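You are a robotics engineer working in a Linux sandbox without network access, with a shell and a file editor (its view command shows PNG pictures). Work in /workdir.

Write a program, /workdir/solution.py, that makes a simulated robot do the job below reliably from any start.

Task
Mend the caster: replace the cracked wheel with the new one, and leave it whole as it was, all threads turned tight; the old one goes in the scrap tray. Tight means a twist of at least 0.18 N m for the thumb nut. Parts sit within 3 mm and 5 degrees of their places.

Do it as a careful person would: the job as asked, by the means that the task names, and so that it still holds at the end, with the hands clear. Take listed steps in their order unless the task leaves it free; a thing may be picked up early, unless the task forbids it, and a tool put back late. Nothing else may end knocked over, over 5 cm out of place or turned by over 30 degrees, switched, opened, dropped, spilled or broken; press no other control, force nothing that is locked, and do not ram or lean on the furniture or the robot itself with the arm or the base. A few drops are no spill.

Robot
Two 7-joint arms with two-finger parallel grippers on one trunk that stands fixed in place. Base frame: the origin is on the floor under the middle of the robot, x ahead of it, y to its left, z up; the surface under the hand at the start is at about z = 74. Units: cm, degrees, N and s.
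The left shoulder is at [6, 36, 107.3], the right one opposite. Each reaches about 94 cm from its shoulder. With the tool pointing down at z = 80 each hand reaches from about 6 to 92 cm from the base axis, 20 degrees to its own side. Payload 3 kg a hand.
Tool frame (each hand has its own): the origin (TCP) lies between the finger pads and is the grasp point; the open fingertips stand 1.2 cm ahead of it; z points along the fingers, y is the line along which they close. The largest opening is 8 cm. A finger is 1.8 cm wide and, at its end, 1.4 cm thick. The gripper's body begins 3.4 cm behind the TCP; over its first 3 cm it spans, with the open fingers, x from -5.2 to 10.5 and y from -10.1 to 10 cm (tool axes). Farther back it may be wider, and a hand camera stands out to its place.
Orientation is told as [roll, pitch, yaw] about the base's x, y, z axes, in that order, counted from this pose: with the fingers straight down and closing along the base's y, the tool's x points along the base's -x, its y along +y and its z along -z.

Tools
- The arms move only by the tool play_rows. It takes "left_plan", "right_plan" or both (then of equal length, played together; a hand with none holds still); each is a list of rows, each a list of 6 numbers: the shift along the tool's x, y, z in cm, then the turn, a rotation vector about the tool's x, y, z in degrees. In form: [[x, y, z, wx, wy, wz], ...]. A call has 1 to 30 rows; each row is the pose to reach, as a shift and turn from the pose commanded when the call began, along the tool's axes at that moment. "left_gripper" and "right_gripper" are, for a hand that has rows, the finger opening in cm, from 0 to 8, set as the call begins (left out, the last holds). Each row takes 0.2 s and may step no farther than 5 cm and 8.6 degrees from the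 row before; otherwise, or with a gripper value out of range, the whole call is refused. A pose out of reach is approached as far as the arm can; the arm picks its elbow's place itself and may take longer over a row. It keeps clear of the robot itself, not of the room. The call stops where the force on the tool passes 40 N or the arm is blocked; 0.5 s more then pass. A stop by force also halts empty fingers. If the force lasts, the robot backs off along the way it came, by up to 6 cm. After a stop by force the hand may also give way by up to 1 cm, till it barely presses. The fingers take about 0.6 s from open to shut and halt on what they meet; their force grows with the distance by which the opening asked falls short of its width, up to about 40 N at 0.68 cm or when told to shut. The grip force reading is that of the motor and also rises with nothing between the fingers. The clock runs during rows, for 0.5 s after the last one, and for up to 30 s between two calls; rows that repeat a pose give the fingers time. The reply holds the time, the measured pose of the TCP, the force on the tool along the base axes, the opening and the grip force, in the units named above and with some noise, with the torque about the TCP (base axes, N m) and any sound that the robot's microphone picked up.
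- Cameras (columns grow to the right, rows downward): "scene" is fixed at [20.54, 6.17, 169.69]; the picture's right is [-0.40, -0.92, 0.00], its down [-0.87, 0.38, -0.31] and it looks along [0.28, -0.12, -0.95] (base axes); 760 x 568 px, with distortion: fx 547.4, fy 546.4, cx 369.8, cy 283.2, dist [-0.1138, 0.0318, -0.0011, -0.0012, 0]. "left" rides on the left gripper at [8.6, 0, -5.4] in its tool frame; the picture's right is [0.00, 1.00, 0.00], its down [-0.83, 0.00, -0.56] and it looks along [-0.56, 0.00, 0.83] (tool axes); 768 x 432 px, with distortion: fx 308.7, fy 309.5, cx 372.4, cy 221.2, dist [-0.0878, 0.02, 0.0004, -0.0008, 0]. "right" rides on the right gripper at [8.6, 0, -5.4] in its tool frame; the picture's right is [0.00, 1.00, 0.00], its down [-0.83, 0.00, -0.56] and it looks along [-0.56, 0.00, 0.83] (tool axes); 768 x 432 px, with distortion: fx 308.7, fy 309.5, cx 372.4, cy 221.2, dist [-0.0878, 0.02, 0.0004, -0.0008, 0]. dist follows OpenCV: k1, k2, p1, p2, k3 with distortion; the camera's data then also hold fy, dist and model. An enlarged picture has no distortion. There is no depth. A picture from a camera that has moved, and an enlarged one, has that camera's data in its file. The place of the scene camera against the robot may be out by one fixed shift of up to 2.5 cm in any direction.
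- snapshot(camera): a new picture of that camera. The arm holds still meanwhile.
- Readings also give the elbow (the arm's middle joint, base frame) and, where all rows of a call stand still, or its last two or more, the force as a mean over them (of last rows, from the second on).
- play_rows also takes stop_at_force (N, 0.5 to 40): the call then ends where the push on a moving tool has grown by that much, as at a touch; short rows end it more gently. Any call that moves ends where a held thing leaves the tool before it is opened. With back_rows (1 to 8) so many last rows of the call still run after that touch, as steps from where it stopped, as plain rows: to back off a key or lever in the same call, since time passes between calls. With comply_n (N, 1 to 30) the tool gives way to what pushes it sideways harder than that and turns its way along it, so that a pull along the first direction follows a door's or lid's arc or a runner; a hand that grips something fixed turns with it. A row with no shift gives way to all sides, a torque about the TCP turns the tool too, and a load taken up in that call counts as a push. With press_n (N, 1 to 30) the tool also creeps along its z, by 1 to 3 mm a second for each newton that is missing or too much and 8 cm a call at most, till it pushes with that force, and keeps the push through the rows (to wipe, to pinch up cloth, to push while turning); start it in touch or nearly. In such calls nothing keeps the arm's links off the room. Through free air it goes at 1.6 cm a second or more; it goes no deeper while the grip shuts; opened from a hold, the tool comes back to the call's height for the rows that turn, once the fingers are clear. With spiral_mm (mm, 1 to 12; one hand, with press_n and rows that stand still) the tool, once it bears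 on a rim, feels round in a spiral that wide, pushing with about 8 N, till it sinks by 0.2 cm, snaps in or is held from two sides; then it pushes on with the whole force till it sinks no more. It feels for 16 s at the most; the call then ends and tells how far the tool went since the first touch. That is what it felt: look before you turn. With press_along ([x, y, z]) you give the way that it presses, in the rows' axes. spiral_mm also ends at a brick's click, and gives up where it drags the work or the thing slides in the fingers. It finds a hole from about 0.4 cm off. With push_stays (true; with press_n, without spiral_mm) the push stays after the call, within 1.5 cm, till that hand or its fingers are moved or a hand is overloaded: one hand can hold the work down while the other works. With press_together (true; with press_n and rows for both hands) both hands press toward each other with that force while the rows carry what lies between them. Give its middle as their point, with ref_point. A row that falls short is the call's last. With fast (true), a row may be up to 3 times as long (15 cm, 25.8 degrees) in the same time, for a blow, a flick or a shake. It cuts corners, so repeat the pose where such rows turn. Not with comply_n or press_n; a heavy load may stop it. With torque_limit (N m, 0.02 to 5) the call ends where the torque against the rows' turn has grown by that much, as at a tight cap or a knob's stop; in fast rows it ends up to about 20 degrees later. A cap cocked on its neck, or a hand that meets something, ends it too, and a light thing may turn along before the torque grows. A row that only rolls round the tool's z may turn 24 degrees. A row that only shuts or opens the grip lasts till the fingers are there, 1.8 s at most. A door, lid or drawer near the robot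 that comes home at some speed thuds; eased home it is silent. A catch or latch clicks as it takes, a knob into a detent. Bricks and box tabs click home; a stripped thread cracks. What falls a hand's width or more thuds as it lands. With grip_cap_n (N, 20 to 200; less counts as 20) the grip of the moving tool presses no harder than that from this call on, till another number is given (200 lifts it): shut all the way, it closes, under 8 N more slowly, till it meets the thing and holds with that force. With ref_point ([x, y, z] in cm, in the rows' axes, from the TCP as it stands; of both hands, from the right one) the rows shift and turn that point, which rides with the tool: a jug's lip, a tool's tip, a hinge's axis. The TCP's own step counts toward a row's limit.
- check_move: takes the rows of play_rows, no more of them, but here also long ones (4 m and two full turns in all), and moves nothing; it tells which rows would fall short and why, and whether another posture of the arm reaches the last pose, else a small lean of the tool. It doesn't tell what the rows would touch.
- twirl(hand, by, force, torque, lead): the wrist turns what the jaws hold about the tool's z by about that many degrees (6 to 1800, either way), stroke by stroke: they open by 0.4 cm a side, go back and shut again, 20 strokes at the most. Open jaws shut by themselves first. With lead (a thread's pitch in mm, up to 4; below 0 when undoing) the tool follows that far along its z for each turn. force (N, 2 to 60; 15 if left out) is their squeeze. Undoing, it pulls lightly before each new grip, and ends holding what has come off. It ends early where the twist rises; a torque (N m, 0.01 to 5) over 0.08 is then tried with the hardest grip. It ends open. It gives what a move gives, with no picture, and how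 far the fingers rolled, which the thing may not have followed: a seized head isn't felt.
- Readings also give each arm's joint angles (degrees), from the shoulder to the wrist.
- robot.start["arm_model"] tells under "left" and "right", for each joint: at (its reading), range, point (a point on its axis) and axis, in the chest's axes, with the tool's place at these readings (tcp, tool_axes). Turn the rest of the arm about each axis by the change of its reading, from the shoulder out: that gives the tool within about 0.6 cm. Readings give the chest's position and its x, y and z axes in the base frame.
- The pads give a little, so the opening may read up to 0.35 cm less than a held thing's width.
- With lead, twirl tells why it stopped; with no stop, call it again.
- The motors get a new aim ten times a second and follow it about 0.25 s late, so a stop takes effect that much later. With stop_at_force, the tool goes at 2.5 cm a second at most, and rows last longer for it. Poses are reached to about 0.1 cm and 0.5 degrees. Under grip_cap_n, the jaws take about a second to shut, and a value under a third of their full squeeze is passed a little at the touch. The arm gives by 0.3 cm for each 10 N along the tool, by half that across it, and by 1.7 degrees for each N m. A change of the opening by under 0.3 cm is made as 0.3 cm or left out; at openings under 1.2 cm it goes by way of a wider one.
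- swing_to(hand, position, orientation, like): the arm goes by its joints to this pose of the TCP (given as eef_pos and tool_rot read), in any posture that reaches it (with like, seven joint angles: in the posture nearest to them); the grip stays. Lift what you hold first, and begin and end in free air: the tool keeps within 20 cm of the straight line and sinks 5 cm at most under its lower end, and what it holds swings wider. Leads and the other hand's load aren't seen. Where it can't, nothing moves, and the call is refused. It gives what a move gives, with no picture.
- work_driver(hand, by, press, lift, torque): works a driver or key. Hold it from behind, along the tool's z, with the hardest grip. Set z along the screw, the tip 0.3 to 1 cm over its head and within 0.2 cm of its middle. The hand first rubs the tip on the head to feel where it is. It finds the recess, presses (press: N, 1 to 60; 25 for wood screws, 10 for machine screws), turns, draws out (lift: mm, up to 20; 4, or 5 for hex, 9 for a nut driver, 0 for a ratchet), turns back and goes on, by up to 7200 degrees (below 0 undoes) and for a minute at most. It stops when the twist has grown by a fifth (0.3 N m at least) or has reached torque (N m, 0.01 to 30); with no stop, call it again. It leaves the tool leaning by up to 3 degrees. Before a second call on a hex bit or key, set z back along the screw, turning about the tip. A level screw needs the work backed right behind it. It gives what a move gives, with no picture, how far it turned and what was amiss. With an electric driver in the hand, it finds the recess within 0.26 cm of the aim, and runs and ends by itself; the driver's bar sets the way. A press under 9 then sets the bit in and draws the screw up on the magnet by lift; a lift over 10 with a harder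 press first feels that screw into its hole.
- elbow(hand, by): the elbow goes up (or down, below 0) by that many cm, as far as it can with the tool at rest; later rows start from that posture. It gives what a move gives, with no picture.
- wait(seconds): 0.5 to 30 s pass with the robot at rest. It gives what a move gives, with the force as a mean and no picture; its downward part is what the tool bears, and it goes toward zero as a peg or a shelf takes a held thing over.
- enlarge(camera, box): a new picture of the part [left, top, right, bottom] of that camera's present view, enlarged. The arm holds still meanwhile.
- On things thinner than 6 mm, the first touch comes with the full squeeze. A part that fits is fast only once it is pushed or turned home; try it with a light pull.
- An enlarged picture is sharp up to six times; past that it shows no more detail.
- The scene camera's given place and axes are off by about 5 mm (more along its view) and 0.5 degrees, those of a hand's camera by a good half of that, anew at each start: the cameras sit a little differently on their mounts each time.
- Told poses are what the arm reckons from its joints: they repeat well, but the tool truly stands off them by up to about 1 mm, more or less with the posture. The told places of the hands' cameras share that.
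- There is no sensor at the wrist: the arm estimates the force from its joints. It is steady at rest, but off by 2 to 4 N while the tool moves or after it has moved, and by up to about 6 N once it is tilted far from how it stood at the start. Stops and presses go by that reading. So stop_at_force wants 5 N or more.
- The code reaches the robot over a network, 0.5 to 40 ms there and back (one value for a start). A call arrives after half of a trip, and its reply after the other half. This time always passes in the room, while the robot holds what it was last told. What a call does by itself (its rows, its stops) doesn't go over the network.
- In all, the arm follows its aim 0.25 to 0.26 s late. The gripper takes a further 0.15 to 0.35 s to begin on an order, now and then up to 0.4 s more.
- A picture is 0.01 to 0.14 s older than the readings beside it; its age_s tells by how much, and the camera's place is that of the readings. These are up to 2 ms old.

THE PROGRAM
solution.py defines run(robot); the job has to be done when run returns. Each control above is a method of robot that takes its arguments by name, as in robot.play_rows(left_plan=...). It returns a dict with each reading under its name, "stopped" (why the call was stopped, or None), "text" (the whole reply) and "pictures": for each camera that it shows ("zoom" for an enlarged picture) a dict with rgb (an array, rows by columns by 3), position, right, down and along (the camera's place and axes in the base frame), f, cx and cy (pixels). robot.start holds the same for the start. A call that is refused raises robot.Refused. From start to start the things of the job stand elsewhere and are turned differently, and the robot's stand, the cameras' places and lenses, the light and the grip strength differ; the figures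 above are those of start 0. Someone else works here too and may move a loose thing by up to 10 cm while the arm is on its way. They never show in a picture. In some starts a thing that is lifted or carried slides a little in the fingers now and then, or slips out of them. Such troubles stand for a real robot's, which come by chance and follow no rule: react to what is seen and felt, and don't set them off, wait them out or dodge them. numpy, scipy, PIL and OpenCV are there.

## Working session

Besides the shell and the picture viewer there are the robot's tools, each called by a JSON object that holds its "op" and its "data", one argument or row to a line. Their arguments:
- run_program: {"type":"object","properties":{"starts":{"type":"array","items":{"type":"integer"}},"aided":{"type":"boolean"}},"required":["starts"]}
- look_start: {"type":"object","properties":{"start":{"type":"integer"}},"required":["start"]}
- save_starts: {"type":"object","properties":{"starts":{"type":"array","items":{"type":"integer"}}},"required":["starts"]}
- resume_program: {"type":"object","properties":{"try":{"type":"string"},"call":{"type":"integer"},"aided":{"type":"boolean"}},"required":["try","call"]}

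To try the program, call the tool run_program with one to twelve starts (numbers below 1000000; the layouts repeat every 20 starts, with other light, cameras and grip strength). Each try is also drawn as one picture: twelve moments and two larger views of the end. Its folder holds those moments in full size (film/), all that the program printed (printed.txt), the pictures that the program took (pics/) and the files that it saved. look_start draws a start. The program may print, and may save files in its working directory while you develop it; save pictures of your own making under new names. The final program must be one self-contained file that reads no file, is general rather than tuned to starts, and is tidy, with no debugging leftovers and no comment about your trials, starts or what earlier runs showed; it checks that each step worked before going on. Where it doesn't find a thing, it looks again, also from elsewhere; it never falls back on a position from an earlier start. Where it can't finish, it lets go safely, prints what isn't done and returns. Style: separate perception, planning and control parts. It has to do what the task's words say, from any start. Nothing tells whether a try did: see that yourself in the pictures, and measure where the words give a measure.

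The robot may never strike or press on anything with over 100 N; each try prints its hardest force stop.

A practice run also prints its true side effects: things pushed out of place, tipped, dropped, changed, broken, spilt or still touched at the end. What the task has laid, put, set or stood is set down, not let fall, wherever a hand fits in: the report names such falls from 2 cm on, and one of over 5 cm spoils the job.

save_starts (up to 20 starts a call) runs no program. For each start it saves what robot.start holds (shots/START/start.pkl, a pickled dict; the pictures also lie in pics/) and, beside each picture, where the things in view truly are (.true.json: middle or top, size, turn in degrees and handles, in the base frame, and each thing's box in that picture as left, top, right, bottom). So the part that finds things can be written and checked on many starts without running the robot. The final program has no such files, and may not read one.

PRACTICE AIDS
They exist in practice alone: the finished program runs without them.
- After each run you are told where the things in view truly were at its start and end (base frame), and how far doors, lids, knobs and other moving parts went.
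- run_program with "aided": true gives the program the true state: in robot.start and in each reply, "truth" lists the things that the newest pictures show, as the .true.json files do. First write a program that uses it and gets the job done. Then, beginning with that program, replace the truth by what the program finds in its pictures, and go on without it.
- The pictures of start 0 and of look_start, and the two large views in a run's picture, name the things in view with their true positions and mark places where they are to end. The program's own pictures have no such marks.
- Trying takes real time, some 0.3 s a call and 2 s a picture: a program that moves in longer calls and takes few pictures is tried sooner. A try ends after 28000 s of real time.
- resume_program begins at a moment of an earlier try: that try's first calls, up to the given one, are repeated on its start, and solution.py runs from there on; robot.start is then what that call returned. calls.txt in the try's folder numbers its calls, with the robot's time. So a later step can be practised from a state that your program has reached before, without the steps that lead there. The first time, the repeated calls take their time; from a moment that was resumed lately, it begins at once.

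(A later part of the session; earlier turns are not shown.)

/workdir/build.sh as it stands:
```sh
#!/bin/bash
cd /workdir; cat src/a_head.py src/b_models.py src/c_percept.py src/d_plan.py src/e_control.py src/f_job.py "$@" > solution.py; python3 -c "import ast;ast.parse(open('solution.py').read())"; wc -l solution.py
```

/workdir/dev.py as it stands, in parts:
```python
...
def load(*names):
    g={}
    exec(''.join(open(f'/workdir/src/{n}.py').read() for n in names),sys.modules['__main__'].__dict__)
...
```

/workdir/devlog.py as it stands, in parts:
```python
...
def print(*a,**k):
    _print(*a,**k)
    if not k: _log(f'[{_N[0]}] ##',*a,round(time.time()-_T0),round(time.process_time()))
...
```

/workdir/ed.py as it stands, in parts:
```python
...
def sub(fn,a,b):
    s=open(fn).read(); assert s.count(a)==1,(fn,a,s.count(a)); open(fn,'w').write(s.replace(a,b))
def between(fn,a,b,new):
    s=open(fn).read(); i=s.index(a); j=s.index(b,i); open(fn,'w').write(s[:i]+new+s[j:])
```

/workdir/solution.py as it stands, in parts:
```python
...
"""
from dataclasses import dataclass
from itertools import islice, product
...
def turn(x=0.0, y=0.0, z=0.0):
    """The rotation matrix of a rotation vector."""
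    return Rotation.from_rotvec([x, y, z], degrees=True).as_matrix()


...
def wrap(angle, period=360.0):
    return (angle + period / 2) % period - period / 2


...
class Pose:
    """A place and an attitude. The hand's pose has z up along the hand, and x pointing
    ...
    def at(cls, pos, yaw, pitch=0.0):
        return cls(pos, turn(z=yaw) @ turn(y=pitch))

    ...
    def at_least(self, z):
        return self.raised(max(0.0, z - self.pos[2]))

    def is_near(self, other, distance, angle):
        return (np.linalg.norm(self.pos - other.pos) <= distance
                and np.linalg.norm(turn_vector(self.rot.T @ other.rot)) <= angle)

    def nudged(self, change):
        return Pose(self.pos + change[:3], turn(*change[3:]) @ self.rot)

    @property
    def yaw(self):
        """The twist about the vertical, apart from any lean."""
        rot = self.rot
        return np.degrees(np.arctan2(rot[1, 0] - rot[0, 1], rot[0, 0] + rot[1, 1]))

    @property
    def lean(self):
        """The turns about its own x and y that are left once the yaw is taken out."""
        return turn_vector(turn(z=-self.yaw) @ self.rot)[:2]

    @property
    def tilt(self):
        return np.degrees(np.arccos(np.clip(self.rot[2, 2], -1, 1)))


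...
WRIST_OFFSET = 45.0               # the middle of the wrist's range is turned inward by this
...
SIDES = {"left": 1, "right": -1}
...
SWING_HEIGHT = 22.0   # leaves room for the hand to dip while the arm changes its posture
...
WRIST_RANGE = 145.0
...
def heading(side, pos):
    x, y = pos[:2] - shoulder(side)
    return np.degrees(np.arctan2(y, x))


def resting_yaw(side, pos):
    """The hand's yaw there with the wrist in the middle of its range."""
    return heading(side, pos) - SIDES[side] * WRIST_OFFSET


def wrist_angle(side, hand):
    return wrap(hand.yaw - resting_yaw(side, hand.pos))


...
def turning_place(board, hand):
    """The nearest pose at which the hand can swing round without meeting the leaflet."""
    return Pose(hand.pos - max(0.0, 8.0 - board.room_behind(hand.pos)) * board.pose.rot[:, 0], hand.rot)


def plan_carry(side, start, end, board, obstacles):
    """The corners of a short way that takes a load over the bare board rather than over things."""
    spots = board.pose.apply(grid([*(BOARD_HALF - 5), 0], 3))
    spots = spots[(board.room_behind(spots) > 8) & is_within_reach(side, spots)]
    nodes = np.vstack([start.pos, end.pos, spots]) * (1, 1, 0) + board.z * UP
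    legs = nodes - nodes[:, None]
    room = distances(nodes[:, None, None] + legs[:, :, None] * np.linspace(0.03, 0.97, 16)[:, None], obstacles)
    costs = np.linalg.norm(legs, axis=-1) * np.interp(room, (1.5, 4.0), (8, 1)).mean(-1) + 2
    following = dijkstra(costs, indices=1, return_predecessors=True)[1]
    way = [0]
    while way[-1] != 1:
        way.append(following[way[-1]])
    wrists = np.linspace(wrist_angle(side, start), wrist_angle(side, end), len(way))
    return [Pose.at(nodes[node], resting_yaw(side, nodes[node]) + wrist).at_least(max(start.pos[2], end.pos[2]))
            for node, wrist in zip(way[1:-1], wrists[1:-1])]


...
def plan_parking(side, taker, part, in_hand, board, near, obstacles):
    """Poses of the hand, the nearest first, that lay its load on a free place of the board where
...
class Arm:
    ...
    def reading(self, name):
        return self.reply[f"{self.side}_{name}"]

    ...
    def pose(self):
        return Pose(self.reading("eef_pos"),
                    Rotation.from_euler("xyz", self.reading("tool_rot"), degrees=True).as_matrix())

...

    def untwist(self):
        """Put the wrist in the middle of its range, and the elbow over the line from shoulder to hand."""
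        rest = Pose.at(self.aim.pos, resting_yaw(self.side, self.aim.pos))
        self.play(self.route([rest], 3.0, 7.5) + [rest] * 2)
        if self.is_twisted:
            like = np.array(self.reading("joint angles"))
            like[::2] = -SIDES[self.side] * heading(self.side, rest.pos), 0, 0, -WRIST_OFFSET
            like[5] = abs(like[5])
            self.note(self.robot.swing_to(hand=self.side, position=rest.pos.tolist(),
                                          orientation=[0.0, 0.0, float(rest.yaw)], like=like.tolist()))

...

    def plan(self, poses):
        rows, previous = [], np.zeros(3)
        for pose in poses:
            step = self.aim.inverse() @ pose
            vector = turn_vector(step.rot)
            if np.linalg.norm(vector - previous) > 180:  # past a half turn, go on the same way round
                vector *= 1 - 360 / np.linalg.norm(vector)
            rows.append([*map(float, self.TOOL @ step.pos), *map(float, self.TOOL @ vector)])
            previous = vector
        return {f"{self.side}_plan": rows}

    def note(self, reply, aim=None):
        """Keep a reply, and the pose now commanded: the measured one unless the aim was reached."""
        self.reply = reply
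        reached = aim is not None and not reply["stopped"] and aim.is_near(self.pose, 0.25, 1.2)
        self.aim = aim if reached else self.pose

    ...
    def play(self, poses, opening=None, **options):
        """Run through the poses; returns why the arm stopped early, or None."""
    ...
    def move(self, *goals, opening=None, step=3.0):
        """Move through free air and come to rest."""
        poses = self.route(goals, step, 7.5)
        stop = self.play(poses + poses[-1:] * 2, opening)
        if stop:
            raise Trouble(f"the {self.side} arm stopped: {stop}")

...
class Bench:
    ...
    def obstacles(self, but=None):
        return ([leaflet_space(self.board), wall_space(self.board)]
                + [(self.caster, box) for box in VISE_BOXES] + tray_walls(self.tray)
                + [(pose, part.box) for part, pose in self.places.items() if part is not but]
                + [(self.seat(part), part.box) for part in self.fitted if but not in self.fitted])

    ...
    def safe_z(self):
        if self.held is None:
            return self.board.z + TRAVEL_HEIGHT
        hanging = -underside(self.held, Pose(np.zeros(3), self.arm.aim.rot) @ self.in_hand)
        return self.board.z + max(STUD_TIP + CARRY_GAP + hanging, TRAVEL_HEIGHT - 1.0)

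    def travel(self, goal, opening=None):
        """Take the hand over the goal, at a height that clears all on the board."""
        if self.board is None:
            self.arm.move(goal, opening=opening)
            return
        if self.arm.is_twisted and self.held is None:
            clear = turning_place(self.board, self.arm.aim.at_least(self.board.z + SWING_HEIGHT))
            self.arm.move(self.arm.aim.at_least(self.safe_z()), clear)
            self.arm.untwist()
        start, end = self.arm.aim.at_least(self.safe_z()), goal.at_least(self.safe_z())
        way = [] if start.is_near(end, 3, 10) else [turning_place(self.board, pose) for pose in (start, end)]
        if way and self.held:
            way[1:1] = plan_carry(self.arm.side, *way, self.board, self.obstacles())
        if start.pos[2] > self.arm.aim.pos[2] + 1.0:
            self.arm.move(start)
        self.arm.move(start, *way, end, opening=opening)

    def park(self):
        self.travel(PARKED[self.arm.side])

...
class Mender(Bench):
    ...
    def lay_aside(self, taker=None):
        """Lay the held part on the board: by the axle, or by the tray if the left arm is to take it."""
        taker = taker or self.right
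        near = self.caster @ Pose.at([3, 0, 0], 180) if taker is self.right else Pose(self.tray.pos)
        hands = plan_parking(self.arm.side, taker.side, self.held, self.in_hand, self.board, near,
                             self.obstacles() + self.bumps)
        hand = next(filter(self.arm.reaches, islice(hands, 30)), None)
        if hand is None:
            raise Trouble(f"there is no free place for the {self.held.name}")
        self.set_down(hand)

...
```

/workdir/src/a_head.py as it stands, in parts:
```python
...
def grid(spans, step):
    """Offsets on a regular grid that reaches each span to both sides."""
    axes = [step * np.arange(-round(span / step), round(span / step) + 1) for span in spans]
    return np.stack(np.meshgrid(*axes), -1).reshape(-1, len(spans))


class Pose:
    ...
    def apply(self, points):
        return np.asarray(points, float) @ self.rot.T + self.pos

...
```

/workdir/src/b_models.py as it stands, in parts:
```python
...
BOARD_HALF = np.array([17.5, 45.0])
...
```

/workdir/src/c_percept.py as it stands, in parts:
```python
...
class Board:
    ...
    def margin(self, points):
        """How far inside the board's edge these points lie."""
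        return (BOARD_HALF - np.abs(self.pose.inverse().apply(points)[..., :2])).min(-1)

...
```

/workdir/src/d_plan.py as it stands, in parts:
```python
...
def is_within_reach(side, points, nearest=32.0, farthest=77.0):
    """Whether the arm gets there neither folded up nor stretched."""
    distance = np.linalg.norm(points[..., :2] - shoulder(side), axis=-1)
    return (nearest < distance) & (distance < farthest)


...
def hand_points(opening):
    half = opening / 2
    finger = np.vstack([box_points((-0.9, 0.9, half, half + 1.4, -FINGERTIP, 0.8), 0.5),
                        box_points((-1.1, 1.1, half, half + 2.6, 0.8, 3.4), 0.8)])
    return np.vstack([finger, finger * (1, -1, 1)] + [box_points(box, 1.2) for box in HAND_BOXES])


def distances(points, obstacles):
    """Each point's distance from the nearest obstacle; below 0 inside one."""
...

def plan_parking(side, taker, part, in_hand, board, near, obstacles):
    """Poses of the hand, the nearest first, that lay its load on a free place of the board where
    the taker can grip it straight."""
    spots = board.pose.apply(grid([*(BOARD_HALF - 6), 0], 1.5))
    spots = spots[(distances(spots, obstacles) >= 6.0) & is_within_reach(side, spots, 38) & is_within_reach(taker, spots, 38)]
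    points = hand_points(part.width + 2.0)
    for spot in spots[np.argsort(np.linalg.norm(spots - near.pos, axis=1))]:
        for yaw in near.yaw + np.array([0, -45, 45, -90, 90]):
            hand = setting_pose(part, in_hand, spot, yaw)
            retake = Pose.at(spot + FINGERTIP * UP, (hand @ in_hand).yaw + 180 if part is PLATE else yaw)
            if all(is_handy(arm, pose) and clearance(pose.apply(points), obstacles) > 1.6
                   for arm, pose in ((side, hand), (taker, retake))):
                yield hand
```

View /workdir/runs/037_start101/film.png

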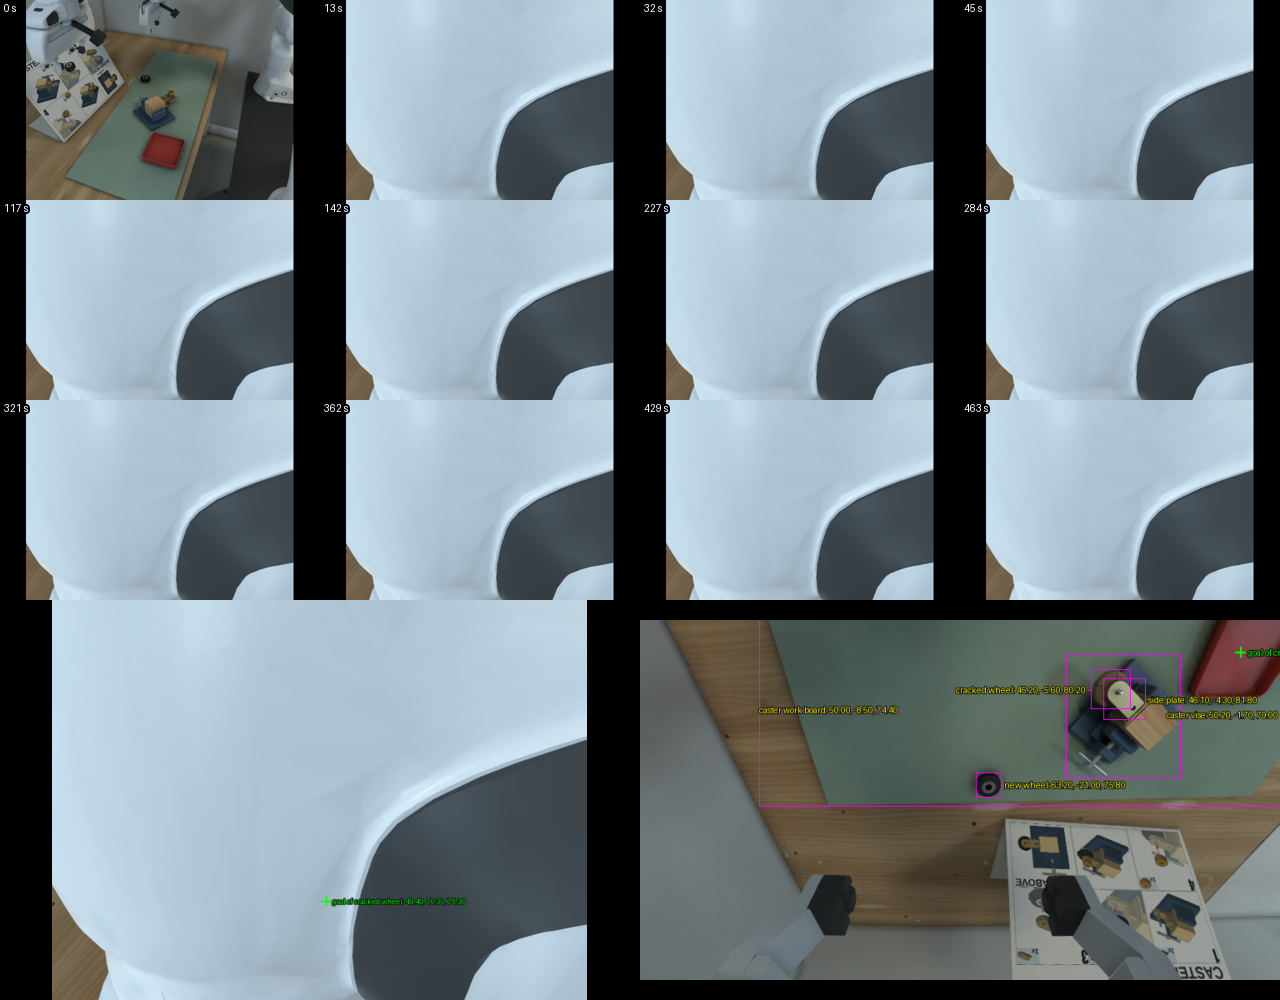

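```bash
cd /workdir && tail -32 runs/037_start107/log.txt | cut -c1-260; tail -12 runs/037_start107/joints.txt | cut -c1-200; grep -n "Trouble" -B7 runs/037_start107/log.txt | cut -c1-230 | sed -n 1,70p
```

```text
[359]     set_jaws right 7 -> None | at P([36.26 -6.66 85.69] y33.9 t0.4) F[1.1, -1.6, 0.6] w7.04 g0.1 None  HEARD
[361] ## DROPPED [('thumb nut', array([12.31, 13.52,  1.15]), 90)] 1286 48
[361] ## Trouble: dropped on purpose. 1286 48
[362]     set_jaws right 3.80 -> None | at P([36.26 -6.66 85.69] y33.9 t0.4) F[1.1, -1.6, 0.6] w3.84 g0.1 None  
[363]     lift  -> True | at P([36.25 -6.64 86.71] y33.9 t0.4) F[1.1, -1.6, -0.9] w3.84 g0.1 None  
[363] > locate thumb nut right
[365]     looks_like V70 thumb nut Fit(P([34.66 -6.07 81.68] y-127.8 t0.0) s0.34) -> False [-0.3   0.02  0.52]
[365] > search thumb nut right
[368]     find_tray V71 -> P([35.38 19.5  75.05] y0.0 t0.0) 
[368]     find_vise V71 -> [41.88 -2.39 75.05] 
[369]     fit_vise V72 [41.88 -2.39 75.05] -> Fit(P([34.85 -5.98 75.05] y-145.7 t0.0) s0.82) 
[369]     find_spots V71 thumb nut -> [[ 32.   -24.    75.05]] 
[374]     looks_like V73 thumb nut Fit(P([ 31.28 -24.09  75.63] y-0.1 t0.0) s0.34) -> False [-0.45  0.23  1.21]
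[377]     looks_like V74 thumb nut Fit(P([ 31.67 -23.48  74.83] y9.8 t0.0) s0.28) -> False [-0.46  0.22  1.25]
[380]     untwist left -> None | at P([ 31.95 -23.99  97.08] y-111.5 t0.1) F[0.7, 1.5, -2.2] w7.99 g0.1 None  [56.0, 24.3, 11.9, 100.8, -5.9, 55.5, -41.3]
[384]     looks_like V75 thumb nut Fit(P([34.5  -6.2  82.81] y-156.4 t0.0) s0.33) -> False [-0.29  0.02  0.52]
[384] > see_tumbled thumb nut [ 32.   -24.    75.05] right
[400]     find_lumps [V76, V77, V78, V79] thumb nut [ 32.   -24.    75.05] -> [[ 32.   -24.    76.55], [ 33.   -25.5   74.05], [ 30.5  -23.    79.05]] 
[400]     looks_like V76 thumb nut Fit(P([ 32.6  -24.3   76.17] y-179.5 t91.1) s0.81) -> True [0.08 0.19 1.23]
[400]     find_tumbled [V76, V77, V78, V79] thumb nut [ 32.   -24.    75.05] -> P([ 32.6  -24.3   76.17] y-179.5 t91.1) 
[400] > pick thumb nut P([ 32.6  -24.3   76.17] y-179.5 t91.1)
[404]     sink_to left P([ 31.84 -24.06  76.69] y-17.6 t25.0) 9.00 -> True | at P([ 31.89 -24.07  76.67] y-17.7 t25.2) F[-0.5, 1.3, -0.4] w4.59 g0.2 None  
[405]     set_jaws left 0 -> None | at P([ 31.89 -24.07  76.67] y-17.7 t25.2) F[-0.4, 1.2, -0.3] w2.58 g43.6 None  
[407]     lift  -> True | at P([ 31.85 -24.07  86.05] y-17.7 t25.1) F[2.1, 0.2, -2.5] w2.58 g44.0 None  
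[409] > set_down P([ 42.5  -22.67  76.53] y124.3 t45.0)
[409]     plan_carry left P([ 31.84 -24.06  86.09] y-17.6 t25.0) P([ 42.5  -22.67  86.09] y124.3 t45.0) -> [] 
[413]     sink_to left P([ 42.5  -22.67  75.73] y124.3 t45.0) 7.00 -> False | at P([ 42.56 -22.73  76.38] y124.3 t45.3) F[1.4, 1.2, 0.7] w2.58 g44.1 stopped in row 15 (left hand): the force on the tool changed by as muc  
[414]     set_jaws left 3.80 -> None | at P([ 42.56 -22.73  76.38] y124.4 t45.3) F[1.6, 1.5, 0.1] w3.81 g0.1 None  
[416]     lift  -> True | at P([ 42.59 -22.72  86.67] y124.3 t45.3) F[2.1, -1.9, -1.5] w3.81 g0.0 None  
[416] > locate thumb nut right
[419] ## Stopped: it found no way there; nothing moved. Not done: fit and tighten the thumb nut. 1428 54
[422] ## The hand could not be drawn back: it found no way there; nothing moved. 1430 54
407 play_rows [48.01, -27.93, 112.04] [2.51, -41.31, 139.29] [31.8, -24.2, -18.6, 134.9, -8.0, 68.5, 17.6] [8.78, 12.51, 129.82] [91.3, 32.7, -24.1, 114.8, -21.2, 21.1, 73.5] 0.02 None
410 play_rows [48.0, -27.94, 112.04] [2.51, -41.31, 139.29] [31.8, -24.2, -18.6, 134.9, -8.0, 68.5, 17.6] [20.8, 14.21, 126.6] [50.5, 39.7, 17.1, 94.0, -33.0, 55.2, -59.2] 0.13 None
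411 play_rows [48.01, -27.94, 112.04] [2.51, -41.31, 139.29] [31.8, -24.2, -18.6, 134.9, -8.0, 68.5, 17.6] [24.7, 17.59, 126.81] [40.4, 39.1, 13.4, 99.3, -132.9, 3.8, -56.5] -0.02 None
412 play_rows [48.0, -27.93, 112.04] [2.4, -41.3, 139.29] [31.8, -24.2, -18.6, 134.9, -8.0, 68.5, 17.6] [27.8, 16.5, 121.8] [36.4, 49.8, 19.5, 95.4, -144.2, 10.5, -50.5] -0.02 None
413 play_rows [48.0, -27.93, 112.04] [2.49, -41.3, 139.3] [31.8, -24.2, -18.6, 134.9, -8.0, 68.5, 17.6] [28.51, 16.4, 120.58] [35.4, 52.2, 20.8, 94.5, -146.6, 12.0, -49.4] -0.01 stopped in row 15 (lef
414 play_rows [48.01, -27.93, 112.04] [2.49, -41.3, 139.3] [31.8, -24.2, -18.6, 134.9, -8.0, 68.5, 17.6] [28.51, 16.4, 120.58] [35.4, 52.2, 20.8, 94.5, -146.6, 12.0, -49.4] -0.02 None
415 play_rows [48.01, -27.94, 112.04] [2.49, -41.3, 139.3] [31.8, -24.2, -18.6, 134.9, -8.0, 68.5, 17.6] [25.59, 17.51, 125.69] [38.5, 41.5, 16.0, 98.7, -136.8, 5.8, -54.1] -0.01 None
416 play_rows [48.01, -27.93, 112.04] [2.49, -41.3, 139.3] [31.8, -24.2, -18.6, 134.9, -8.0, 68.5, 17.6] [24.49, 17.72, 127.0] [40.5, 38.5, 13.3, 99.5, -132.6, 3.5, -56.5] 0.0 None
417 play_rows [48.0, -27.94, 112.05] [2.4, -41.3, 139.29] [31.8, -24.2, -18.6, 134.9, -8.0, 68.5, 17.6] [15.2, 14.89, 130.4] [78.1, 32.1, -34.1, 100.4, -105.3, -18.2, -66.5] -0.01 None
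418 play_rows [48.01, -27.94, 112.04] [2.4, -41.3, 139.29] [31.8, -24.2, -18.6, 134.9, -8.0, 68.5, 17.6] [11.3, 8.89, 124.8] [91.9, 47.3, -48.8, 77.2, -149.1, -33.0, 7.4] 0.01 None
420 play_rows [48.01, -27.94, 112.04] [2.49, -41.3, 139.31] [31.8, -24.2, -18.6, 134.9, -8.0, 68.5, 17.6] [11.3, 8.91, 124.7] [91.9, 47.3, -48.8, 77.2, -149.1, -33.0, 7.4] 0.0 None
421 play_rows [48.01, -27.94, 112.04] [2.49, -41.3, 139.31] [31.8, -24.2, -18.6, 134.9, -8.0, 68.5, 17.6] [11.3, 8.91, 124.7] [91.9, 47.3, -48.8, 77.2, -149.1, -33.0, 7.4] 0.0 None
28-[73]     lift  -> True | at P([34.88 -6.04 85.74] y-76.4 t0.1) F[0.5, -2.0, -2.1] w2.52 g43.2 None  
29-[74]     fit_held V17 thumb nut P([34.88 -6.04 85.74] y-76.4 t0.1) P([ 0.    0.   -1.45] y-15.0 t0.0) -> Fit(P([34.85 -6.02 84.27] y-93.1 t0.4) s0.79) 
30-[74]     see_held  -> P([34.85 -6.02 84.27] y-93.1 t0.4) in hand P([-0.03 -0.02 -1.47] y-16.7 t0.3)
31-[75] > set_down P([ 39.8  -18.52  76.52] y79.3 t0.2)
32-[75]     plan_carry right P([34.89 -6.   85.73] y-76.4 t0.2) P([ 39.8  -18.52  85.73] y79.3 t0.2) -> [P([ 38.32 -17.05  85.73] y-4.9 t0.0)] 
33-[78] !! stopped in row 17 (right hand): the held thing left the tool; the commanded pose is now the measured one [] [39.78, -18.46, 78.59]
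34-[78]     sink_to right P([ 39.8  -18.52  75.72] y79.3 t0.2) 7.00 -> False | at P([ 39.78 -18.46  78.59] y79.1 t0.2) F[0.4, -1.3, -0.6] w1.53 g0.0 stopped in row 17 (right hand): the held thing left the tool; the comm  
35:[78] ## Trouble: the thumb nut slipped out of the jaws. 509 8
--
64-[112]     set_jaws right 0 -> None | at P([34.95 -5.99 80.8 ] y59.1 t0.2) F[0.4, -0.9, -0.9] w4.56 g44.2 None  
65-[113]     lift  -> True | at P([34.95 -5.94 85.73] y59.1 t0.2) F[0.0, -1.4, -1.7] w4.56 g43.4 None  
66-[114]     fit_held V23 cracked wheel P([34.95 -5.94 85.73] y59.1 t0.2) P([-0.02  0.03 -1.44] y155.2 t0.2) -> Fit(P([34.92 -5.95 84.36] y-145.7 t0.3) s0.90) 
67-[114]     see_held  -> P([34.92 -5.95 84.36] y-145.7 t0.3) in hand P([-0.03  0.02 -1.37] y155.2 t0.5)
68-[114]     plan_carry right P([34.93 -5.97 85.69] y59.3 t0.0) P([34.43 -6.55 85.65] y34.3 t0.0) -> [] 
69-[116]     set_jaws right 7 -> None | at P([34.49 -6.54 85.69] y34.2 t0.2) F[0.0, -0.9, -0.7] w7.04 g0.0 None  
70-[118] ## DROPPED [('cracked wheel', array([4.38, 1.77, 0.75]), 180)] 607 13
71:[118] ## Trouble: dropped on purpose. 607 13
--
118-[183]     set_jaws right 0 -> None | at P([ 57.01 -16.53  76.38] y15.1 t0.1) F[-0.3, -1.1, -1.1] w4.59 g44.3 None  
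119-[185]     lift  -> True | at P([ 56.96 -16.51  85.6 ] y15.1 t0.1) F[1.3, -0.1, -2.5] w4.59 g44.2 None  
120-[186]     fit_held V36 new wheel P([ 56.96 -16.51  85.6 ] y15.1 t0.1) P([ 0.07  0.05 -1.32] y-15.1 t0.1) -> Fit(P([ 57.03 -16.46  84.25] y-0.0 t0.1) s1.00) 
121-[186]     see_held  -> P([ 57.03 -16.46  84.25] y-0.0 t0.1) in hand P([ 0.08  0.02 -1.35] y-15.1 t0.2)
122-[186]     plan_carry right P([ 53.82 -16.43  85.65] y15.0 t0.0) P([33.9  -5.71 85.65] y34.1 t0.0) -> [P([ 53.24 -29.14  85.65] y-0.5 t0.0), P([ 35.28 -23.03  85.65] y13.6 t0.0), P([ 32.34 -14.01  85.65] y28.1 t0.0)] 
123-[189]     set_jaws right 7 -> None | at P([33.75 -5.74 85.57] y34.0 t0.2) F[0.4, -0.9, -1.7] w7.0 g0.0 None  
124-[191] ## DROPPED [('new wheel', array([ 3.53, -4.29,  0.75]), 180)] 804 23
125:[191] ## Trouble: dropped on purpose. 804 23
--
144-[218]     lift  -> True | at P([ 45.9  -28.84  86.62] y124.1 t44.5) F[1.1, -1.3, -2.2] w5.68 g0.1 None  
145-[218] > locate new wheel right
146-[221]     untwist right -> None | at P([ 45.87 -28.9   97.06] y55.1 t0.4) F[-0.1, -1.0, -0.8] w5.68 g0.1 None  [37.0, -17.6, -27.6, 152.1, -12.2, 44.5, -35.8]
147-[223]     looks_like V41 new wheel Fit(P([ 45.85 -28.92  75.03] y-51.0 t0.0) s1.00) -> True [-1.07 -0.13  0.05]
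148-[223] > pick new wheel P([ 45.85 -28.92  75.03] y-51.0 t0.0)
149-[227]     sink_to right P([ 45.85 -28.92  76.43] y54.0 t0.0) 9.00 -> True | at P([ 45.86 -28.94  76.49] y53.9 t0.2) F[0.5, -0.7, -0.7] w6.49 g0.1 None  
150-[228]     set_jaws right 0 -> None | at P([ 45.85 -28.93  76.44] y53.9 t0.2) F[0.9, -1.5, -1.1] w0.0 g30.5 None  
151:[228] ## Trouble: the jaws missed the new wheel. 907 27
--
188-[271]     set_jaws right 0 -> None | at P([ 47.23 -19.96  76.39] y-55.0 t0.2) F[0.4, -1.0, -0.5] w2.72 g44.6 None  
189-[273]     lift  -> True | at P([ 47.17 -19.92  85.57] y-55.1 t0.2) F[0.8, -2.2, -1.7] w2.72 g44.1 None  
190-[274]     fit_held V53 side plate P([ 47.17 -19.92  85.57] y-55.1 t0.2) P([-1.42 -0.   -1.33] y179.8 t0.2) -> Fit(P([ 46.4  -18.83  84.17] y125.1 t0.4) s0.95) 
191-[274]     see_held  -> P([ 46.4  -18.83  84.17] y125.1 t0.4) in hand P([-1.33 -0.01 -1.4 ] y-179.8 t0.4)
192-[274]     plan_carry right P([ 47.19 -20.04  85.66] y-55.3 t0.0) P([37.61 -6.61 85.66] y34.0 t0.0) -> [P([ 41.26 -26.07  85.66] y-47.2 t0.0), P([ 35.28 -23.03  85.66] y-25.5 t0.0), P([ 32.32 -17.01  85.66] y-0.1 t0.0), P([ 35.
193-[276]     set_jaws right 7 -> None | at P([37.53 -6.58 85.62] y34.4 t0.1) F[0.3, -1.3, -2.1] w7.04 g0.0 None  
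194-[278] ## DROPPED [('side plate', array([0.82, 9.26, 0.25]), 0)] 1050 34
195:[278] ## Trouble: dropped on purpose. 1050 34
--
204-[286]     find_spots V55 side plate -> [[ 39.75 -14.25  75.05], [38.   -3.75 75.05], [ 37.   -13.    75.05]] 
205-[289]     looks_like V57 side plate Fit(P([ 37.91 -13.56  75.07] y160.5 t0.0) s1.00) -> True [-0.1   0.02  0.52]
206-[289] > pick side plate P([ 37.91 -13.56  75.07] y160.5 t0.0)
207-[293]     sink_to right P([ 39.32 -14.06  76.47] y70.5 t0.0) 9.00 -> True | at P([ 39.36 -13.96  76.44] y70.8 t0.3) F[0.8, -1.0, -1.7] w7.96 g0.0 None  
208-[294]     set_jaws right 0 -> None | at P([ 39.36 -13.96  76.44] y70.8 t0.3) F[-0.2, -0.4, -1.0] w5.64 g43.6 None  
209-[295] !! stopped in row 6 (right hand): the held thing left the tool; the commanded pose is now the measured one [] [39.34, -13.99, 78.65]
210-[295]     lift  -> False | at P([ 39.34 -13.99  78.65] y70.7 t0.3) F[0.1, -1.7, -2.2] w2.92 g0.1 stopped in row 6 (right hand): the held thing left the tool; the comma  
211:[295] ## Trouble: the side plate did not come up with the hand. 1085 37
--
260-[356]     lift  -> True | at P([ 39.71 -18.44  85.74] y77.0 t0.2) F[1.9, -1.5, -1.6] w2.52 g43.8 None  
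261-[357]     fit_held V69 thumb nut P([ 39.71 -18.44  85.74] y77.0 t0.2) P([-0.03 -0.13 -1.46] y-14.9 t0.2) -> Fit(P([ 39.68 -18.43  84.36] y61.8 t0.6) s0.79) 
262-[357]     see_held  -> P([ 39.68 -18.43  84.36] y61.8 t0.6) in hand P([ 0.01  0.03 -1.38] y-15.2 t0.7)
263-[357]     plan_carry right P([ 39.8  -18.45  85.71] y77.1 t0.0) P([36.32 -6.67 85.65] y33.8 t0.0) -> [P([ 35.34 -14.03  85.71] y56.5 t0.0)] 
264-[359] !! None ['heard: thud'] [36.26, -6.66, 85.69]
265-[359]     set_jaws right 7 -> None | at P([36.26 -6.66 85.69] y33.9 t0.4) F[1.1, -1.6, 0.6] w7.04 g0.1 None  HEARD
266-[361] ## DROPPED [('thumb nut', array([12.31, 13.52,  1.15]), 90)] 1286 48
267:[361] ## Trouble: dropped on purpose. 1286 48
```

```bash
cd /workdir && cat dev.py | head -40; ls shots/0 shots/0/pics; python3 - <<'E'
import json,glob,numpy as np,pickle
for s in range(20):
    T={}
    for f in glob.glob(f'shots/{s}/pics/*.true.json'):
        d=json.load(open(f))
        for t in (d if isinstance(d,list) else d.get('things',d)):
            T[t['name']]=t
    if s==0: print(T['caster vise'])
    g=lambda n:(T[n].get('centre') or T[n].get('middle') or T[n].get('top')) if n in T else None
    b=np.array(g('caster work board'))
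    st=pickle.load(open(f'shots/{s}/start.pkl','rb'))
    print(s,'board',np.round(b[:2]),'axle',np.round(np.array(g('thumb nut'))-b)[:2] if g('thumb nut') else None,'yaw',round((T['caster vise'].get('turn',T['caster vise'].get('yaw',0))+0)), 'new',np.round(np.array(g('new wheel'))-b)[:2] if g('new wheel') else None,'tray',np.round(np.array(g('scrap tray'))-b)[:2] if g('scrap tray') else None,'scene',np.round(st['pictures']['scene']['position']))
E
```

```text
import pickle,time,json,sys
def load(*names):
    g={}
    exec(''.join(open(f'/workdir/src/{n}.py').read() for n in names),sys.modules['__main__'].__dict__)
import numpy as np, cv2
np.set_printoptions(suppress=True,linewidth=220,precision=2)
def draw(v,E,reach=2,label=''):
    M=sys.modules['__main__']
    im=np.clip(255*(v.rgb[:,:,::-1]/255.)**0.7,0,255).astype(np.uint8).copy()
    if E is not None:
        ok=M.match(v,E,reach)[0]
        for i,q in enumerate(v.project(E[:,:3])):
            if np.all(np.abs(q)<5000): cv2.circle(im,(int(q[0]*16),int(q[1]*16)),28,(0,255,0) if ok[i] else (0,0,255),-1,cv2.LINE_AA,4)
    cv2.putText(im,label,(4,18),0,0.6,(0,255,255),2)
    return im
def sheet(ims,cols,W=512,fn='/workdir/tmp/a.png'):
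    ims=[cv2.resize(i,(W,int(i.shape[0]*W/i.shape[1])),interpolation=cv2.INTER_AREA) for i in ims]
    h=max(i.shape[0] for i in ims)
    ims=[np.pad(i,((0,h-i.shape[0]),(0,0),(0,0))) for i in ims]
    while len(ims)%cols: ims.append(ims[0]*0)
    cv2.imwrite(fn,np.vstack([np.hstack(ims[i:i+cols]) for i in range(0,len(ims),cols)]))
def T(tr,n):
    r=[t for t in tr if t['name']==n and 'centre' in t]
    return r[0] if r else None
def start_truth(s):
    return sum([json.load(open(f'/workdir/shots/{s%20}/pics/000_{c}.true.json'))['things'] for c in ('scene','left','right')],[])
shots/0:
pics
start.pkl

shots/0/pics:
000_left.json
000_left.png
000_left.true.json
000_right.json
000_right.png
000_right.true.json
000_scene.json
000_scene.png
000_scene.true.json
{'name': 'caster vise', 'centre': [55.2, -2.9, 79.0], 'size': [14.9, 15.8, 8.2], 'yaw': -95.0, 'tilt': 0, 'foot_top_z': [74.9, 83.1], 'box': [78, -2, 239, 172]}
0 board [56. -7.] axle [-3. -2.] yaw -95 new [  3. -26.] tray [-9. 25.] scene [ 21.   6. 170.]
1 board [50. -8.] axle [-4.  3.] yaw -123 new [ 13. -12.] tray [-10.  25.] scene [ 36.  19. 172.]
2 board [56.  7.] axle [ -3. -12.] yaw -107 new [  7. -27.] tray [-3. 12.] scene [ 34.   1. 176.]
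3 board [50.  7.] axle [-2. -4.] yaw -132 new [  2. -26.] tray [-9. 25.] scene [ 22.   4. 172.]
4 board [ 60. -12.] axle [-4. -6.] yaw -100 new [13. -1.] tray [-9. 25.] scene [ 37.  -7. 170.]
5 board [45.  4.] axle [ 3. -9.] yaw -113 new [  8. -25.] tray [-9. 25.] scene [ 20. -17. 169.]
6 board [75.  1.] axle [  1. -10.] yaw -46 new [  0. -29.] tray [-9. 25.] scene [ 54. -16. 175.]
7 board [44. -5.] axle [-10.  -1.] yaw -146 new [ 13. -11.] tray [-9. 25.] scene [  9. -12. 170.]
8 board [ 65. -10.] axle [ -1. -14.] yaw -91 new [  9. -21.] tray [-0. 14.] scene [ 43.  -7. 173.]
9 board [ 55. -12.] axle [-8. -7.] yaw -87 new [ 10. -11.] tray [-9. 25.] scene [ 38. -15. 173.]
10 board [60. -5.] axle [-0. -8.] yaw -69 new [  0. -28.] tray [-9. 25.] scene [ 43. -15. 175.]
11 board [ 65. -13.] axle [-7. -1.] yaw -142 new [  7. -28.] tray [-9. 25.] scene [ 33.   1. 170.]
12 board [56.  3.] axle [ 0. -4.] yaw -66 new [ 11. -18.] tray [-9. 25.] scene [ 21.  11. 171.]
13 board [65. -3.] axle [  3. -12.] yaw -96 new [ 11. -26.] tray [-10.  25.] scene [ 49. -23. 174.]
14 board [66.  1.] axle [ 3. -6.] yaw -104 new [ -1. -29.] tray [-9. 25.] scene [ 38. -15. 170.]
15 board [65. -4.] axle [ 3. -8.] yaw -64 new [ -4. -27.] tray [-8. 25.] scene [ 40.  -7. 178.]
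16 board [45.  3.] axle [-0. -5.] yaw -74 new [  9. -21.] tray [-9. 25.] scene [ 28.   9. 173.]
17 board [45. -2.] axle [-2.  0.] yaw -90 new [  5. -13.] tray [-9. 25.] scene [ 11.  -7. 170.]
18 board [55. -9.] axle [ 1. -3.] yaw -36 new [ 11. -21.] tray [-10.  25.] scene [ 32.  -9. 172.]
19 board [46. -6.] axle [ 0. -8.] yaw -114 new [ -1. -26.] tray [-9. 25.] scene [ 22.   3. 175.]
```

```bash
cd /workdir && cat ed.py && rm -rf src_v3 && cp -r src src_v3 && python3 - <<'E'
from ed import *
sub(C,'''    @property
    def is_twisted(self):''','''    @property
    def wrist(self):
        """The hand's turn from the middle of the wrist's range; twirling may take it past a half turn."""
        joint = SIDES[self.side] * (self.reading("joint angles")[6] + WRIST_OFFSET)
        return joint + wrap(wrist_angle(self.side, self.aim) - joint)

    @property
    def is_twisted(self):''')
between(C,'''    def untwist(self):''','''    def plan(self, poses):''','''    def ease_wrist(self):
        """Turn the hand on the spot until the wrist is well off its stop."""
        if abs(self.wrist) > WRIST_RANGE:
            self.move(self.aim @ Pose.at(np.zeros(3), np.clip(self.wrist, -WRIST_RANGE, WRIST_RANGE) - self.wrist))

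    def untwist(self):
        """Put the wrist in the middle of its range and, if there is a way, the elbow over the line
        from shoulder to hand."""
        rest = Pose.at(self.aim.pos, resting_yaw(self.side, self.aim.pos))
        self.play(self.route([rest], 3.0, 7.5) + [rest] * 2)
        if self.is_twisted:
            like = np.array(self.reading("joint angles"))
            like[::2] = -SIDES[self.side] * heading(self.side, rest.pos), 0, 0, -WRIST_OFFSET
            like[5] = abs(like[5])
            with suppress(self.robot.Refused):
                self.note(self.robot.swing_to(hand=self.side, position=rest.pos.tolist(),
                                              orientation=[0.0, 0.0, float(rest.yaw)], like=like.tolist()))

    def route(self, goals, step, turn_step):
        """Poses at short steps through the goals; the wrist never turns through its stop."""
        start, poses = self.aim, []
        start_yaw = resting_yaw(self.side, start.pos) + self.wrist
        for goal in goals:
            yaw = start_yaw + wrap(goal.yaw - start_yaw)
            if not goal.is_near(Pose([*start.pos[:2], goal.pos[2]], start.rot), 2, 30):
                yaw = resting_yaw(self.side, goal.pos) + wrist_angle(self.side, goal)
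            begin, end = np.r_[start.pos, start.lean, start_yaw], np.r_[goal.pos, goal.lean, yaw]
            count = max(np.linalg.norm((end - begin)[:3]) / step, np.linalg.norm((end - begin)[3:]) / turn_step)
            for x, y, z, roll, pitch, twist in np.linspace(begin, end, max(1, int(np.ceil(count))) + 1)[1:]:
                poses.append(Pose([x, y, z], turn(z=twist) @ turn(roll, pitch)))
            start, start_yaw = goal, yaw
        return poses

''')
sub(H,'from dataclasses import dataclass','from contextlib import suppress\nfrom dataclasses import dataclass')
sub(D,'''def plan_carry(side''','''def porch(board, caster, hand):
    """Where a load gets on or off the caster: beside it along the board, well away from the bench's edge."""
    along = board.pose.rot[:, 1]
    return Pose(hand.pos + np.copysign(6.5, along @ caster.rot[:, 0]) * along, hand.rot)


def plan_carry(side''')
between(J,'''    def travel(self, goal, opening=None):''','''    def park(self):''','''    def gate(self, hand):
        """The pose by which the hand leaves or reaches this one, and at which it is free to turn."""
        if self.held and np.linalg.norm((hand.pos - self.caster.pos)[:2]) < 3.5:
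            hand = porch(self.board, self.caster, hand)
        return turning_place(self.board, hand)

    def travel(self, goal, opening=None):
        """Take the hand over the goal, at a height that clears all on the board."""
        if self.board is None:
            self.arm.move(goal, opening=opening)
            return
        if self.arm.aim.pos[2] < self.safe_z() - 1.0:
            self.arm.move(self.arm.aim.at_least(self.safe_z()))
        if self.held:
            self.arm.ease_wrist()
        elif self.arm.is_twisted:
            self.arm.move(turning_place(self.board, self.arm.aim.at_least(self.board.z + SWING_HEIGHT)))
            self.arm.untwist()
        start, end = self.arm.aim.at_least(self.safe_z()), goal.at_least(self.safe_z())
        way = [] if start.is_near(end, 3, 10) else [self.gate(start), self.gate(end)]
        if way and self.held:
            way[1:1] = plan_carry(self.arm.side, *way, self.board, self.obstacles())
        self.arm.move(start, *way, end, opening=opening)

''')
sub(J,'''        near = self.caster @ Pose.at([3, 0, 0], 180) if taker is self.right else Pose(self.tray.pos)
        hands = plan_parking(self.arm.side, taker.side, self.held, self.in_hand, self.board, near,
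                             self.obstacles() + self.bumps)
''','''        gate = porch(self.board, self.caster, self.caster @ Pose.at(np.zeros(3), 180))
        near = gate if taker is self.right else Pose(self.tray.pos)
        hands = plan_parking(self.arm.side, taker.side, self.held, self.in_hand, self.board, near,
                             self.obstacles() + self.bumps + [(gate, (0,) * 6)])
''')
sub(J,'by the axle, or by the tray','near the caster, or near the tray')
E
./build.sh devlog.py; grep -n "def ease_wrist" -A4 solution.py
```

```text
H,M,P,D,C,J=[f'/workdir/src/{n}.py' for n in 'a_head b_models c_percept d_plan e_control f_job'.split()]
def sub(fn,a,b):
    s=open(fn).read(); assert s.count(a)==1,(fn,a,s.count(a)); open(fn,'w').write(s.replace(a,b))
def between(fn,a,b,new):
    s=open(fn).read(); i=s.index(a); j=s.index(b,i); open(fn,'w').write(s[:i]+new+s[j:])
1573 solution.py
932:    def ease_wrist(self):
933-        """Turn the hand on the spot until the wrist is well off its stop."""
934-        if abs(self.wrist) > WRIST_RANGE:
935-            self.move(self.aim @ Pose.at(np.zeros(3), np.clip(self.wrist, -WRIST_RANGE, WRIST_RANGE) - self.wrist))
936-
```

```bash
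cd /workdir && python3 - <<'E'
from ed import *
sub(J,'''        if self.held:
            self.arm.ease_wrist()
        elif self.arm.is_twisted:
''','''        self.arm.ease_wrist()
        if self.arm.is_twisted and self.held is None:
''')
between(D,'''def plan_parking(''','''    points = hand_points(part.width + 2.0)''','''def plan_parking(side, taker, part, in_hand, board, near, obstacles):
    """Poses of the hand that lay its load on a free place of the board where the taker can grip it
    straight; near places well inside the board's edge come first."""
    spots = board.pose.apply(grid([*(BOARD_HALF - 6), 0], 1.5))
    spots = spots[(distances(spots, obstacles) >= 6.0)
                  & is_within_reach(side, spots, 38) & is_within_reach(taker, spots, 38)]
''')
sub(D,'np.argsort(np.linalg.norm(spots - near.pos, axis=1))','np.argsort(np.linalg.norm(spots - near.pos, axis=1) - 0.3 * board.margin(spots))')
E
./build.sh devlog.py
```

```text
1573 solution.py
```

{"op": "run_program", "data": {
  "starts": [121,127,126,134,122,138]
}}

```text
start 121: the program ran to its end; ended at 783 s after 251 calls; force stops 0; side effects: none; picture: runs/038_start121/film.png
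truly, at the start (base frame, cm): caster vise middle [50.4, -1.6, 79.0], turned -123.0 degrees; new wheel middle [63.2, -21.0, 75.8], turned 139.0 degrees; side plate middle [46.3, -4.3, 81.8], turned -123.0 degrees; thumb nut middle [45.5, -5.6, 83.0], turned -123.0 degrees; cracked wheel middle [45.5, -5.6, 80.2], turned -123.0 degrees; scrap tray top [40.5, 16.3, 75.3], turned -89.0 degrees; caster work board middle [50.0, -8.5, 74.4], turned -89.0 degrees; scrap tray middle [40.5, 16.3, 76.0], turned -89.0 degrees; caster leaflet middle [83.6, 3.6, 87.3], turned -95.0 degrees
truly, at the end (base frame, cm): caster vise middle [50.1, -1.8, 79.0], turned -124.0 degrees; new wheel middle [45.1, -5.7, 80.2], turned -180.0 degrees; side plate middle [46.0, -4.5, 81.8], turned -124.0 degrees; thumb nut middle [45.1, -5.7, 83.0], turned -141.0 degrees; cracked wheel middle [40.4, 16.1, 76.2], turned -106.0 degrees; scrap tray top [40.4, 16.3, 75.3], turned -89.0 degrees; caster work board middle [50.0, -8.5, 74.4], turned -89.0 degrees
Done: find the caster, the tray and the new wheel.
Done: take off the thumb nut.
Done: take off the side plate.
Done: put the cracked wheel in the tray.
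Done: fit the new wheel.
Done: fit the side plate.
Done: fit and tighten the thumb nut.

start 127: the program ran to its end; ended at 784 s after 239 calls; force stops 0; side effects: none; picture: runs/038_start127/film.png
truly, at the start (base frame, cm): caster vise middle [41.0, -4.2, 79.0], turned -146.0 degrees; new wheel middle [57.1, -16.5, 75.8], turned 64.0 degrees; side plate middle [36.2, -5.2, 81.8], turned -146.0 degrees; thumb nut middle [34.9, -6.0, 83.0], turned -146.0 degrees; cracked wheel middle [35.0, -6.0, 80.2], turned -146.0 degrees; scrap tray top [35.6, 19.8, 75.3], turned -90.0 degrees; caster leaflet middle [80.3, 4.7, 87.3], turned -94.0 degrees; scrap tray middle [35.6, 19.8, 76.0], turned -90.0 degrees; caster work board middle [44.5, -5.2, 74.4], turned -90.0 degrees
truly, at the end (base frame, cm): caster vise middle [40.8, -4.3, 79.0], turned -147.0 degrees; new wheel middle [34.7, -6.0, 80.2], turned 82.0 degrees; side plate middle [35.8, -5.2, 81.8], turned -147.0 degrees; thumb nut middle [34.7, -6.0, 83.0], turned 106.0 degrees; cracked wheel middle [35.7, 19.7, 76.2], turned -99.0 degrees; scrap tray top [35.6, 19.8, 75.3], turned -90.0 degrees; caster work board middle [44.5, -5.2, 74.4], turned -90.0 degrees
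Done: find the caster, the tray and the new wheel.
Done: take off the thumb nut.
Done: take off the side plate.
Done: put the cracked wheel in the tray.
Done: fit the new wheel.
Done: fit the side plate.
Done: fit and tighten the thumb nut.

start 126: the program ran to its end; ended at 804 s after 426 calls; force stops 0; side effects: none; picture: runs/038_start126/film.png
truly, at the start (base frame, cm): caster vise middle [73.1, -3.2, 79.0], turned -46.0 degrees; new wheel middle [75.4, -28.7, 75.8], turned -122.0 degrees; side plate middle [74.9, -7.8, 81.8], turned -46.0 degrees; thumb nut middle [75.9, -8.9, 83.0], turned -46.0 degrees; cracked wheel middle [75.9, -8.9, 80.2], turned -46.0 degrees; scrap tray top [65.9, 25.7, 75.3], turned -90.0 degrees; scrap tray middle [65.9, 25.7, 76.0], turned -90.0 degrees; caster work board middle [74.9, 0.7, 74.4], turned -90.0 degrees
truly, at the end (base frame, cm): caster vise middle [73.1, -3.3, 79.0], turned -47.0 degrees; new wheel middle [75.4, -28.7, 75.8], turned -122.0 degrees; side plate middle [74.8, -7.9, 81.8], turned -47.0 degrees; thumb nut middle [67.9, -19.7, 76.2], turned 85.0 degrees; cracked wheel middle [75.8, -9.0, 80.2], turned -47.0 degrees; scrap tray top [65.9, 25.7, 75.3], turned -90.0 degrees
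Done: find the caster, the tray and the new wheel.
Trouble: the right arm stopped: stopped in row 6 (right hand): the held thing left the tool; the commanded pose is now the measured one.
Trouble: the jaws missed the thumb nut.
Stopped: the thumb nut is not to be found. Not done: take off the thumb nut; take off the side plate; put the cracked wheel in the tray; fit the new wheel; fit the side plate; fit and tighten the thumb nut.

start 134: the program ran to its end; ended at 826 s after 285 calls; force stops 0; side effects: none; picture: runs/038_start134/film.png
truly, at the start (base frame, cm): caster vise middle [71.5, 0.6, 79.0], turned -104.0 degrees; new wheel middle [65.0, -27.7, 75.8], turned 178.0 degrees; side plate middle [68.6, -3.4, 81.8], turned -104.0 degrees; thumb nut middle [68.2, -4.8, 83.0], turned -104.0 degrees; cracked wheel middle [68.2, -4.8, 80.2], turned -104.0 degrees; scrap tray top [56.2, 25.8, 75.3], turned -89.0 degrees; scrap tray middle [56.2, 25.8, 76.0], turned -89.0 degrees; caster work board middle [65.6, 0.9, 74.4], turned -89.0 degrees
truly, at the end (base frame, cm): caster vise middle [71.4, 0.5, 79.0], turned -104.0 degrees; new wheel middle [68.1, -4.9, 80.2], turned -162.0 degrees; side plate middle [68.5, -3.5, 81.8], turned -105.0 degrees; thumb nut middle [68.1, -4.9, 83.0], turned -34.0 degrees; cracked wheel middle [56.0, 25.8, 76.2], turned 147.0 degrees; scrap tray top [56.2, 25.8, 75.3], turned -89.0 degrees
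Done: find the caster, the tray and the new wheel.
Done: take off the thumb nut.
Done: take off the side plate.
Done: put the cracked wheel in the tray.
Done: fit the new wheel.
Done: fit the side plate.
Done: fit and tighten the thumb nut.

start 122: the program ran to its end; ended at 741 s after 234 calls; force stops 0; side effects: none; picture: runs/038_start122/film.png
truly, at the start (base frame, cm): caster vise middle [56.3, 0.1, 79.0], turned -107.0 degrees; new wheel middle [62.7, -20.1, 75.8], turned 173.0 degrees; side plate middle [53.2, -3.7, 81.8], turned -107.0 degrees; thumb nut middle [52.8, -5.1, 83.0], turned -107.0 degrees; cracked wheel middle [52.8, -5.1, 80.2], turned -107.0 degrees; scrap tray top [53.4, 18.7, 75.3], turned -13.0 degrees; scrap tray middle [53.4, 18.7, 76.0], turned -13.0 degrees; caster work board middle [56.0, 7.1, 74.4], turned -90.0 degrees; caster leaflet middle [87.7, 15.7, 87.3], turned -94.0 degrees
truly, at the end (base frame, cm): caster vise middle [56.1, -0.1, 79.0], turned -108.0 degrees; new wheel middle [52.4, -5.3, 80.2], turned -170.0 degrees; side plate middle [52.9, -3.8, 81.8], turned -108.0 degrees; thumb nut middle [52.4, -5.2, 83.0], turned -63.0 degrees; cracked wheel middle [53.2, 18.5, 76.2], turned -90.0 degrees; scrap tray top [53.4, 18.7, 75.3], turned -13.0 degrees
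Done: find the caster, the tray and the new wheel.
Done: take off the thumb nut.
Done: take off the side plate.
Done: put the cracked wheel in the tray.
Done: fit the new wheel.
Done: fit the side plate.
Done: fit and tighten the thumb nut.

start 138: the program ran to its end; ended at 799 s after 251 calls; force stops 0; side effects: none; picture: runs/038_start138/film.png
truly, at the start (base frame, cm): caster vise middle [52.9, -6.8, 79.0], turned -36.0 degrees; new wheel middle [66.2, -30.2, 75.8], turned 137.0 degrees; side plate middle [55.4, -11.0, 81.8], turned -36.0 degrees; thumb nut middle [56.6, -11.9, 83.0], turned -36.0 degrees; cracked wheel middle [56.6, -11.9, 80.2], turned -36.0 degrees; scrap tray top [45.6, 15.6, 75.3], turned -89.0 degrees; caster work board middle [55.2, -9.1, 74.4], turned -89.0 degrees; scrap tray middle [45.6, 15.6, 76.0], turned -89.0 degrees; caster leaflet middle [90.2, -0.8, 87.3], turned -86.0 degrees
truly, at the end (base frame, cm): caster vise middle [52.9, -6.9, 79.0], turned -36.0 degrees; new wheel middle [56.6, -12.0, 80.2], turned -114.0 degrees; side plate middle [55.4, -11.1, 81.8], turned -37.0 degrees; thumb nut middle [56.6, -12.0, 83.0], turned 39.0 degrees; cracked wheel middle [45.7, 15.5, 76.2], turned -58.0 degrees; scrap tray top [45.6, 15.6, 75.3], turned -89.0 degrees; caster work board middle [55.2, -9.1, 74.4], turned -89.0 degrees
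Done: find the caster, the tray and the new wheel.
Done: take off the thumb nut.
Done: take off the side plate.
Done: put the cracked wheel in the tray.
Done: fit the new wheel.
Done: fit the side plate.
Trouble: the thumb nut did not come up with the hand.
Done: fit and tighten the thumb nut.
```

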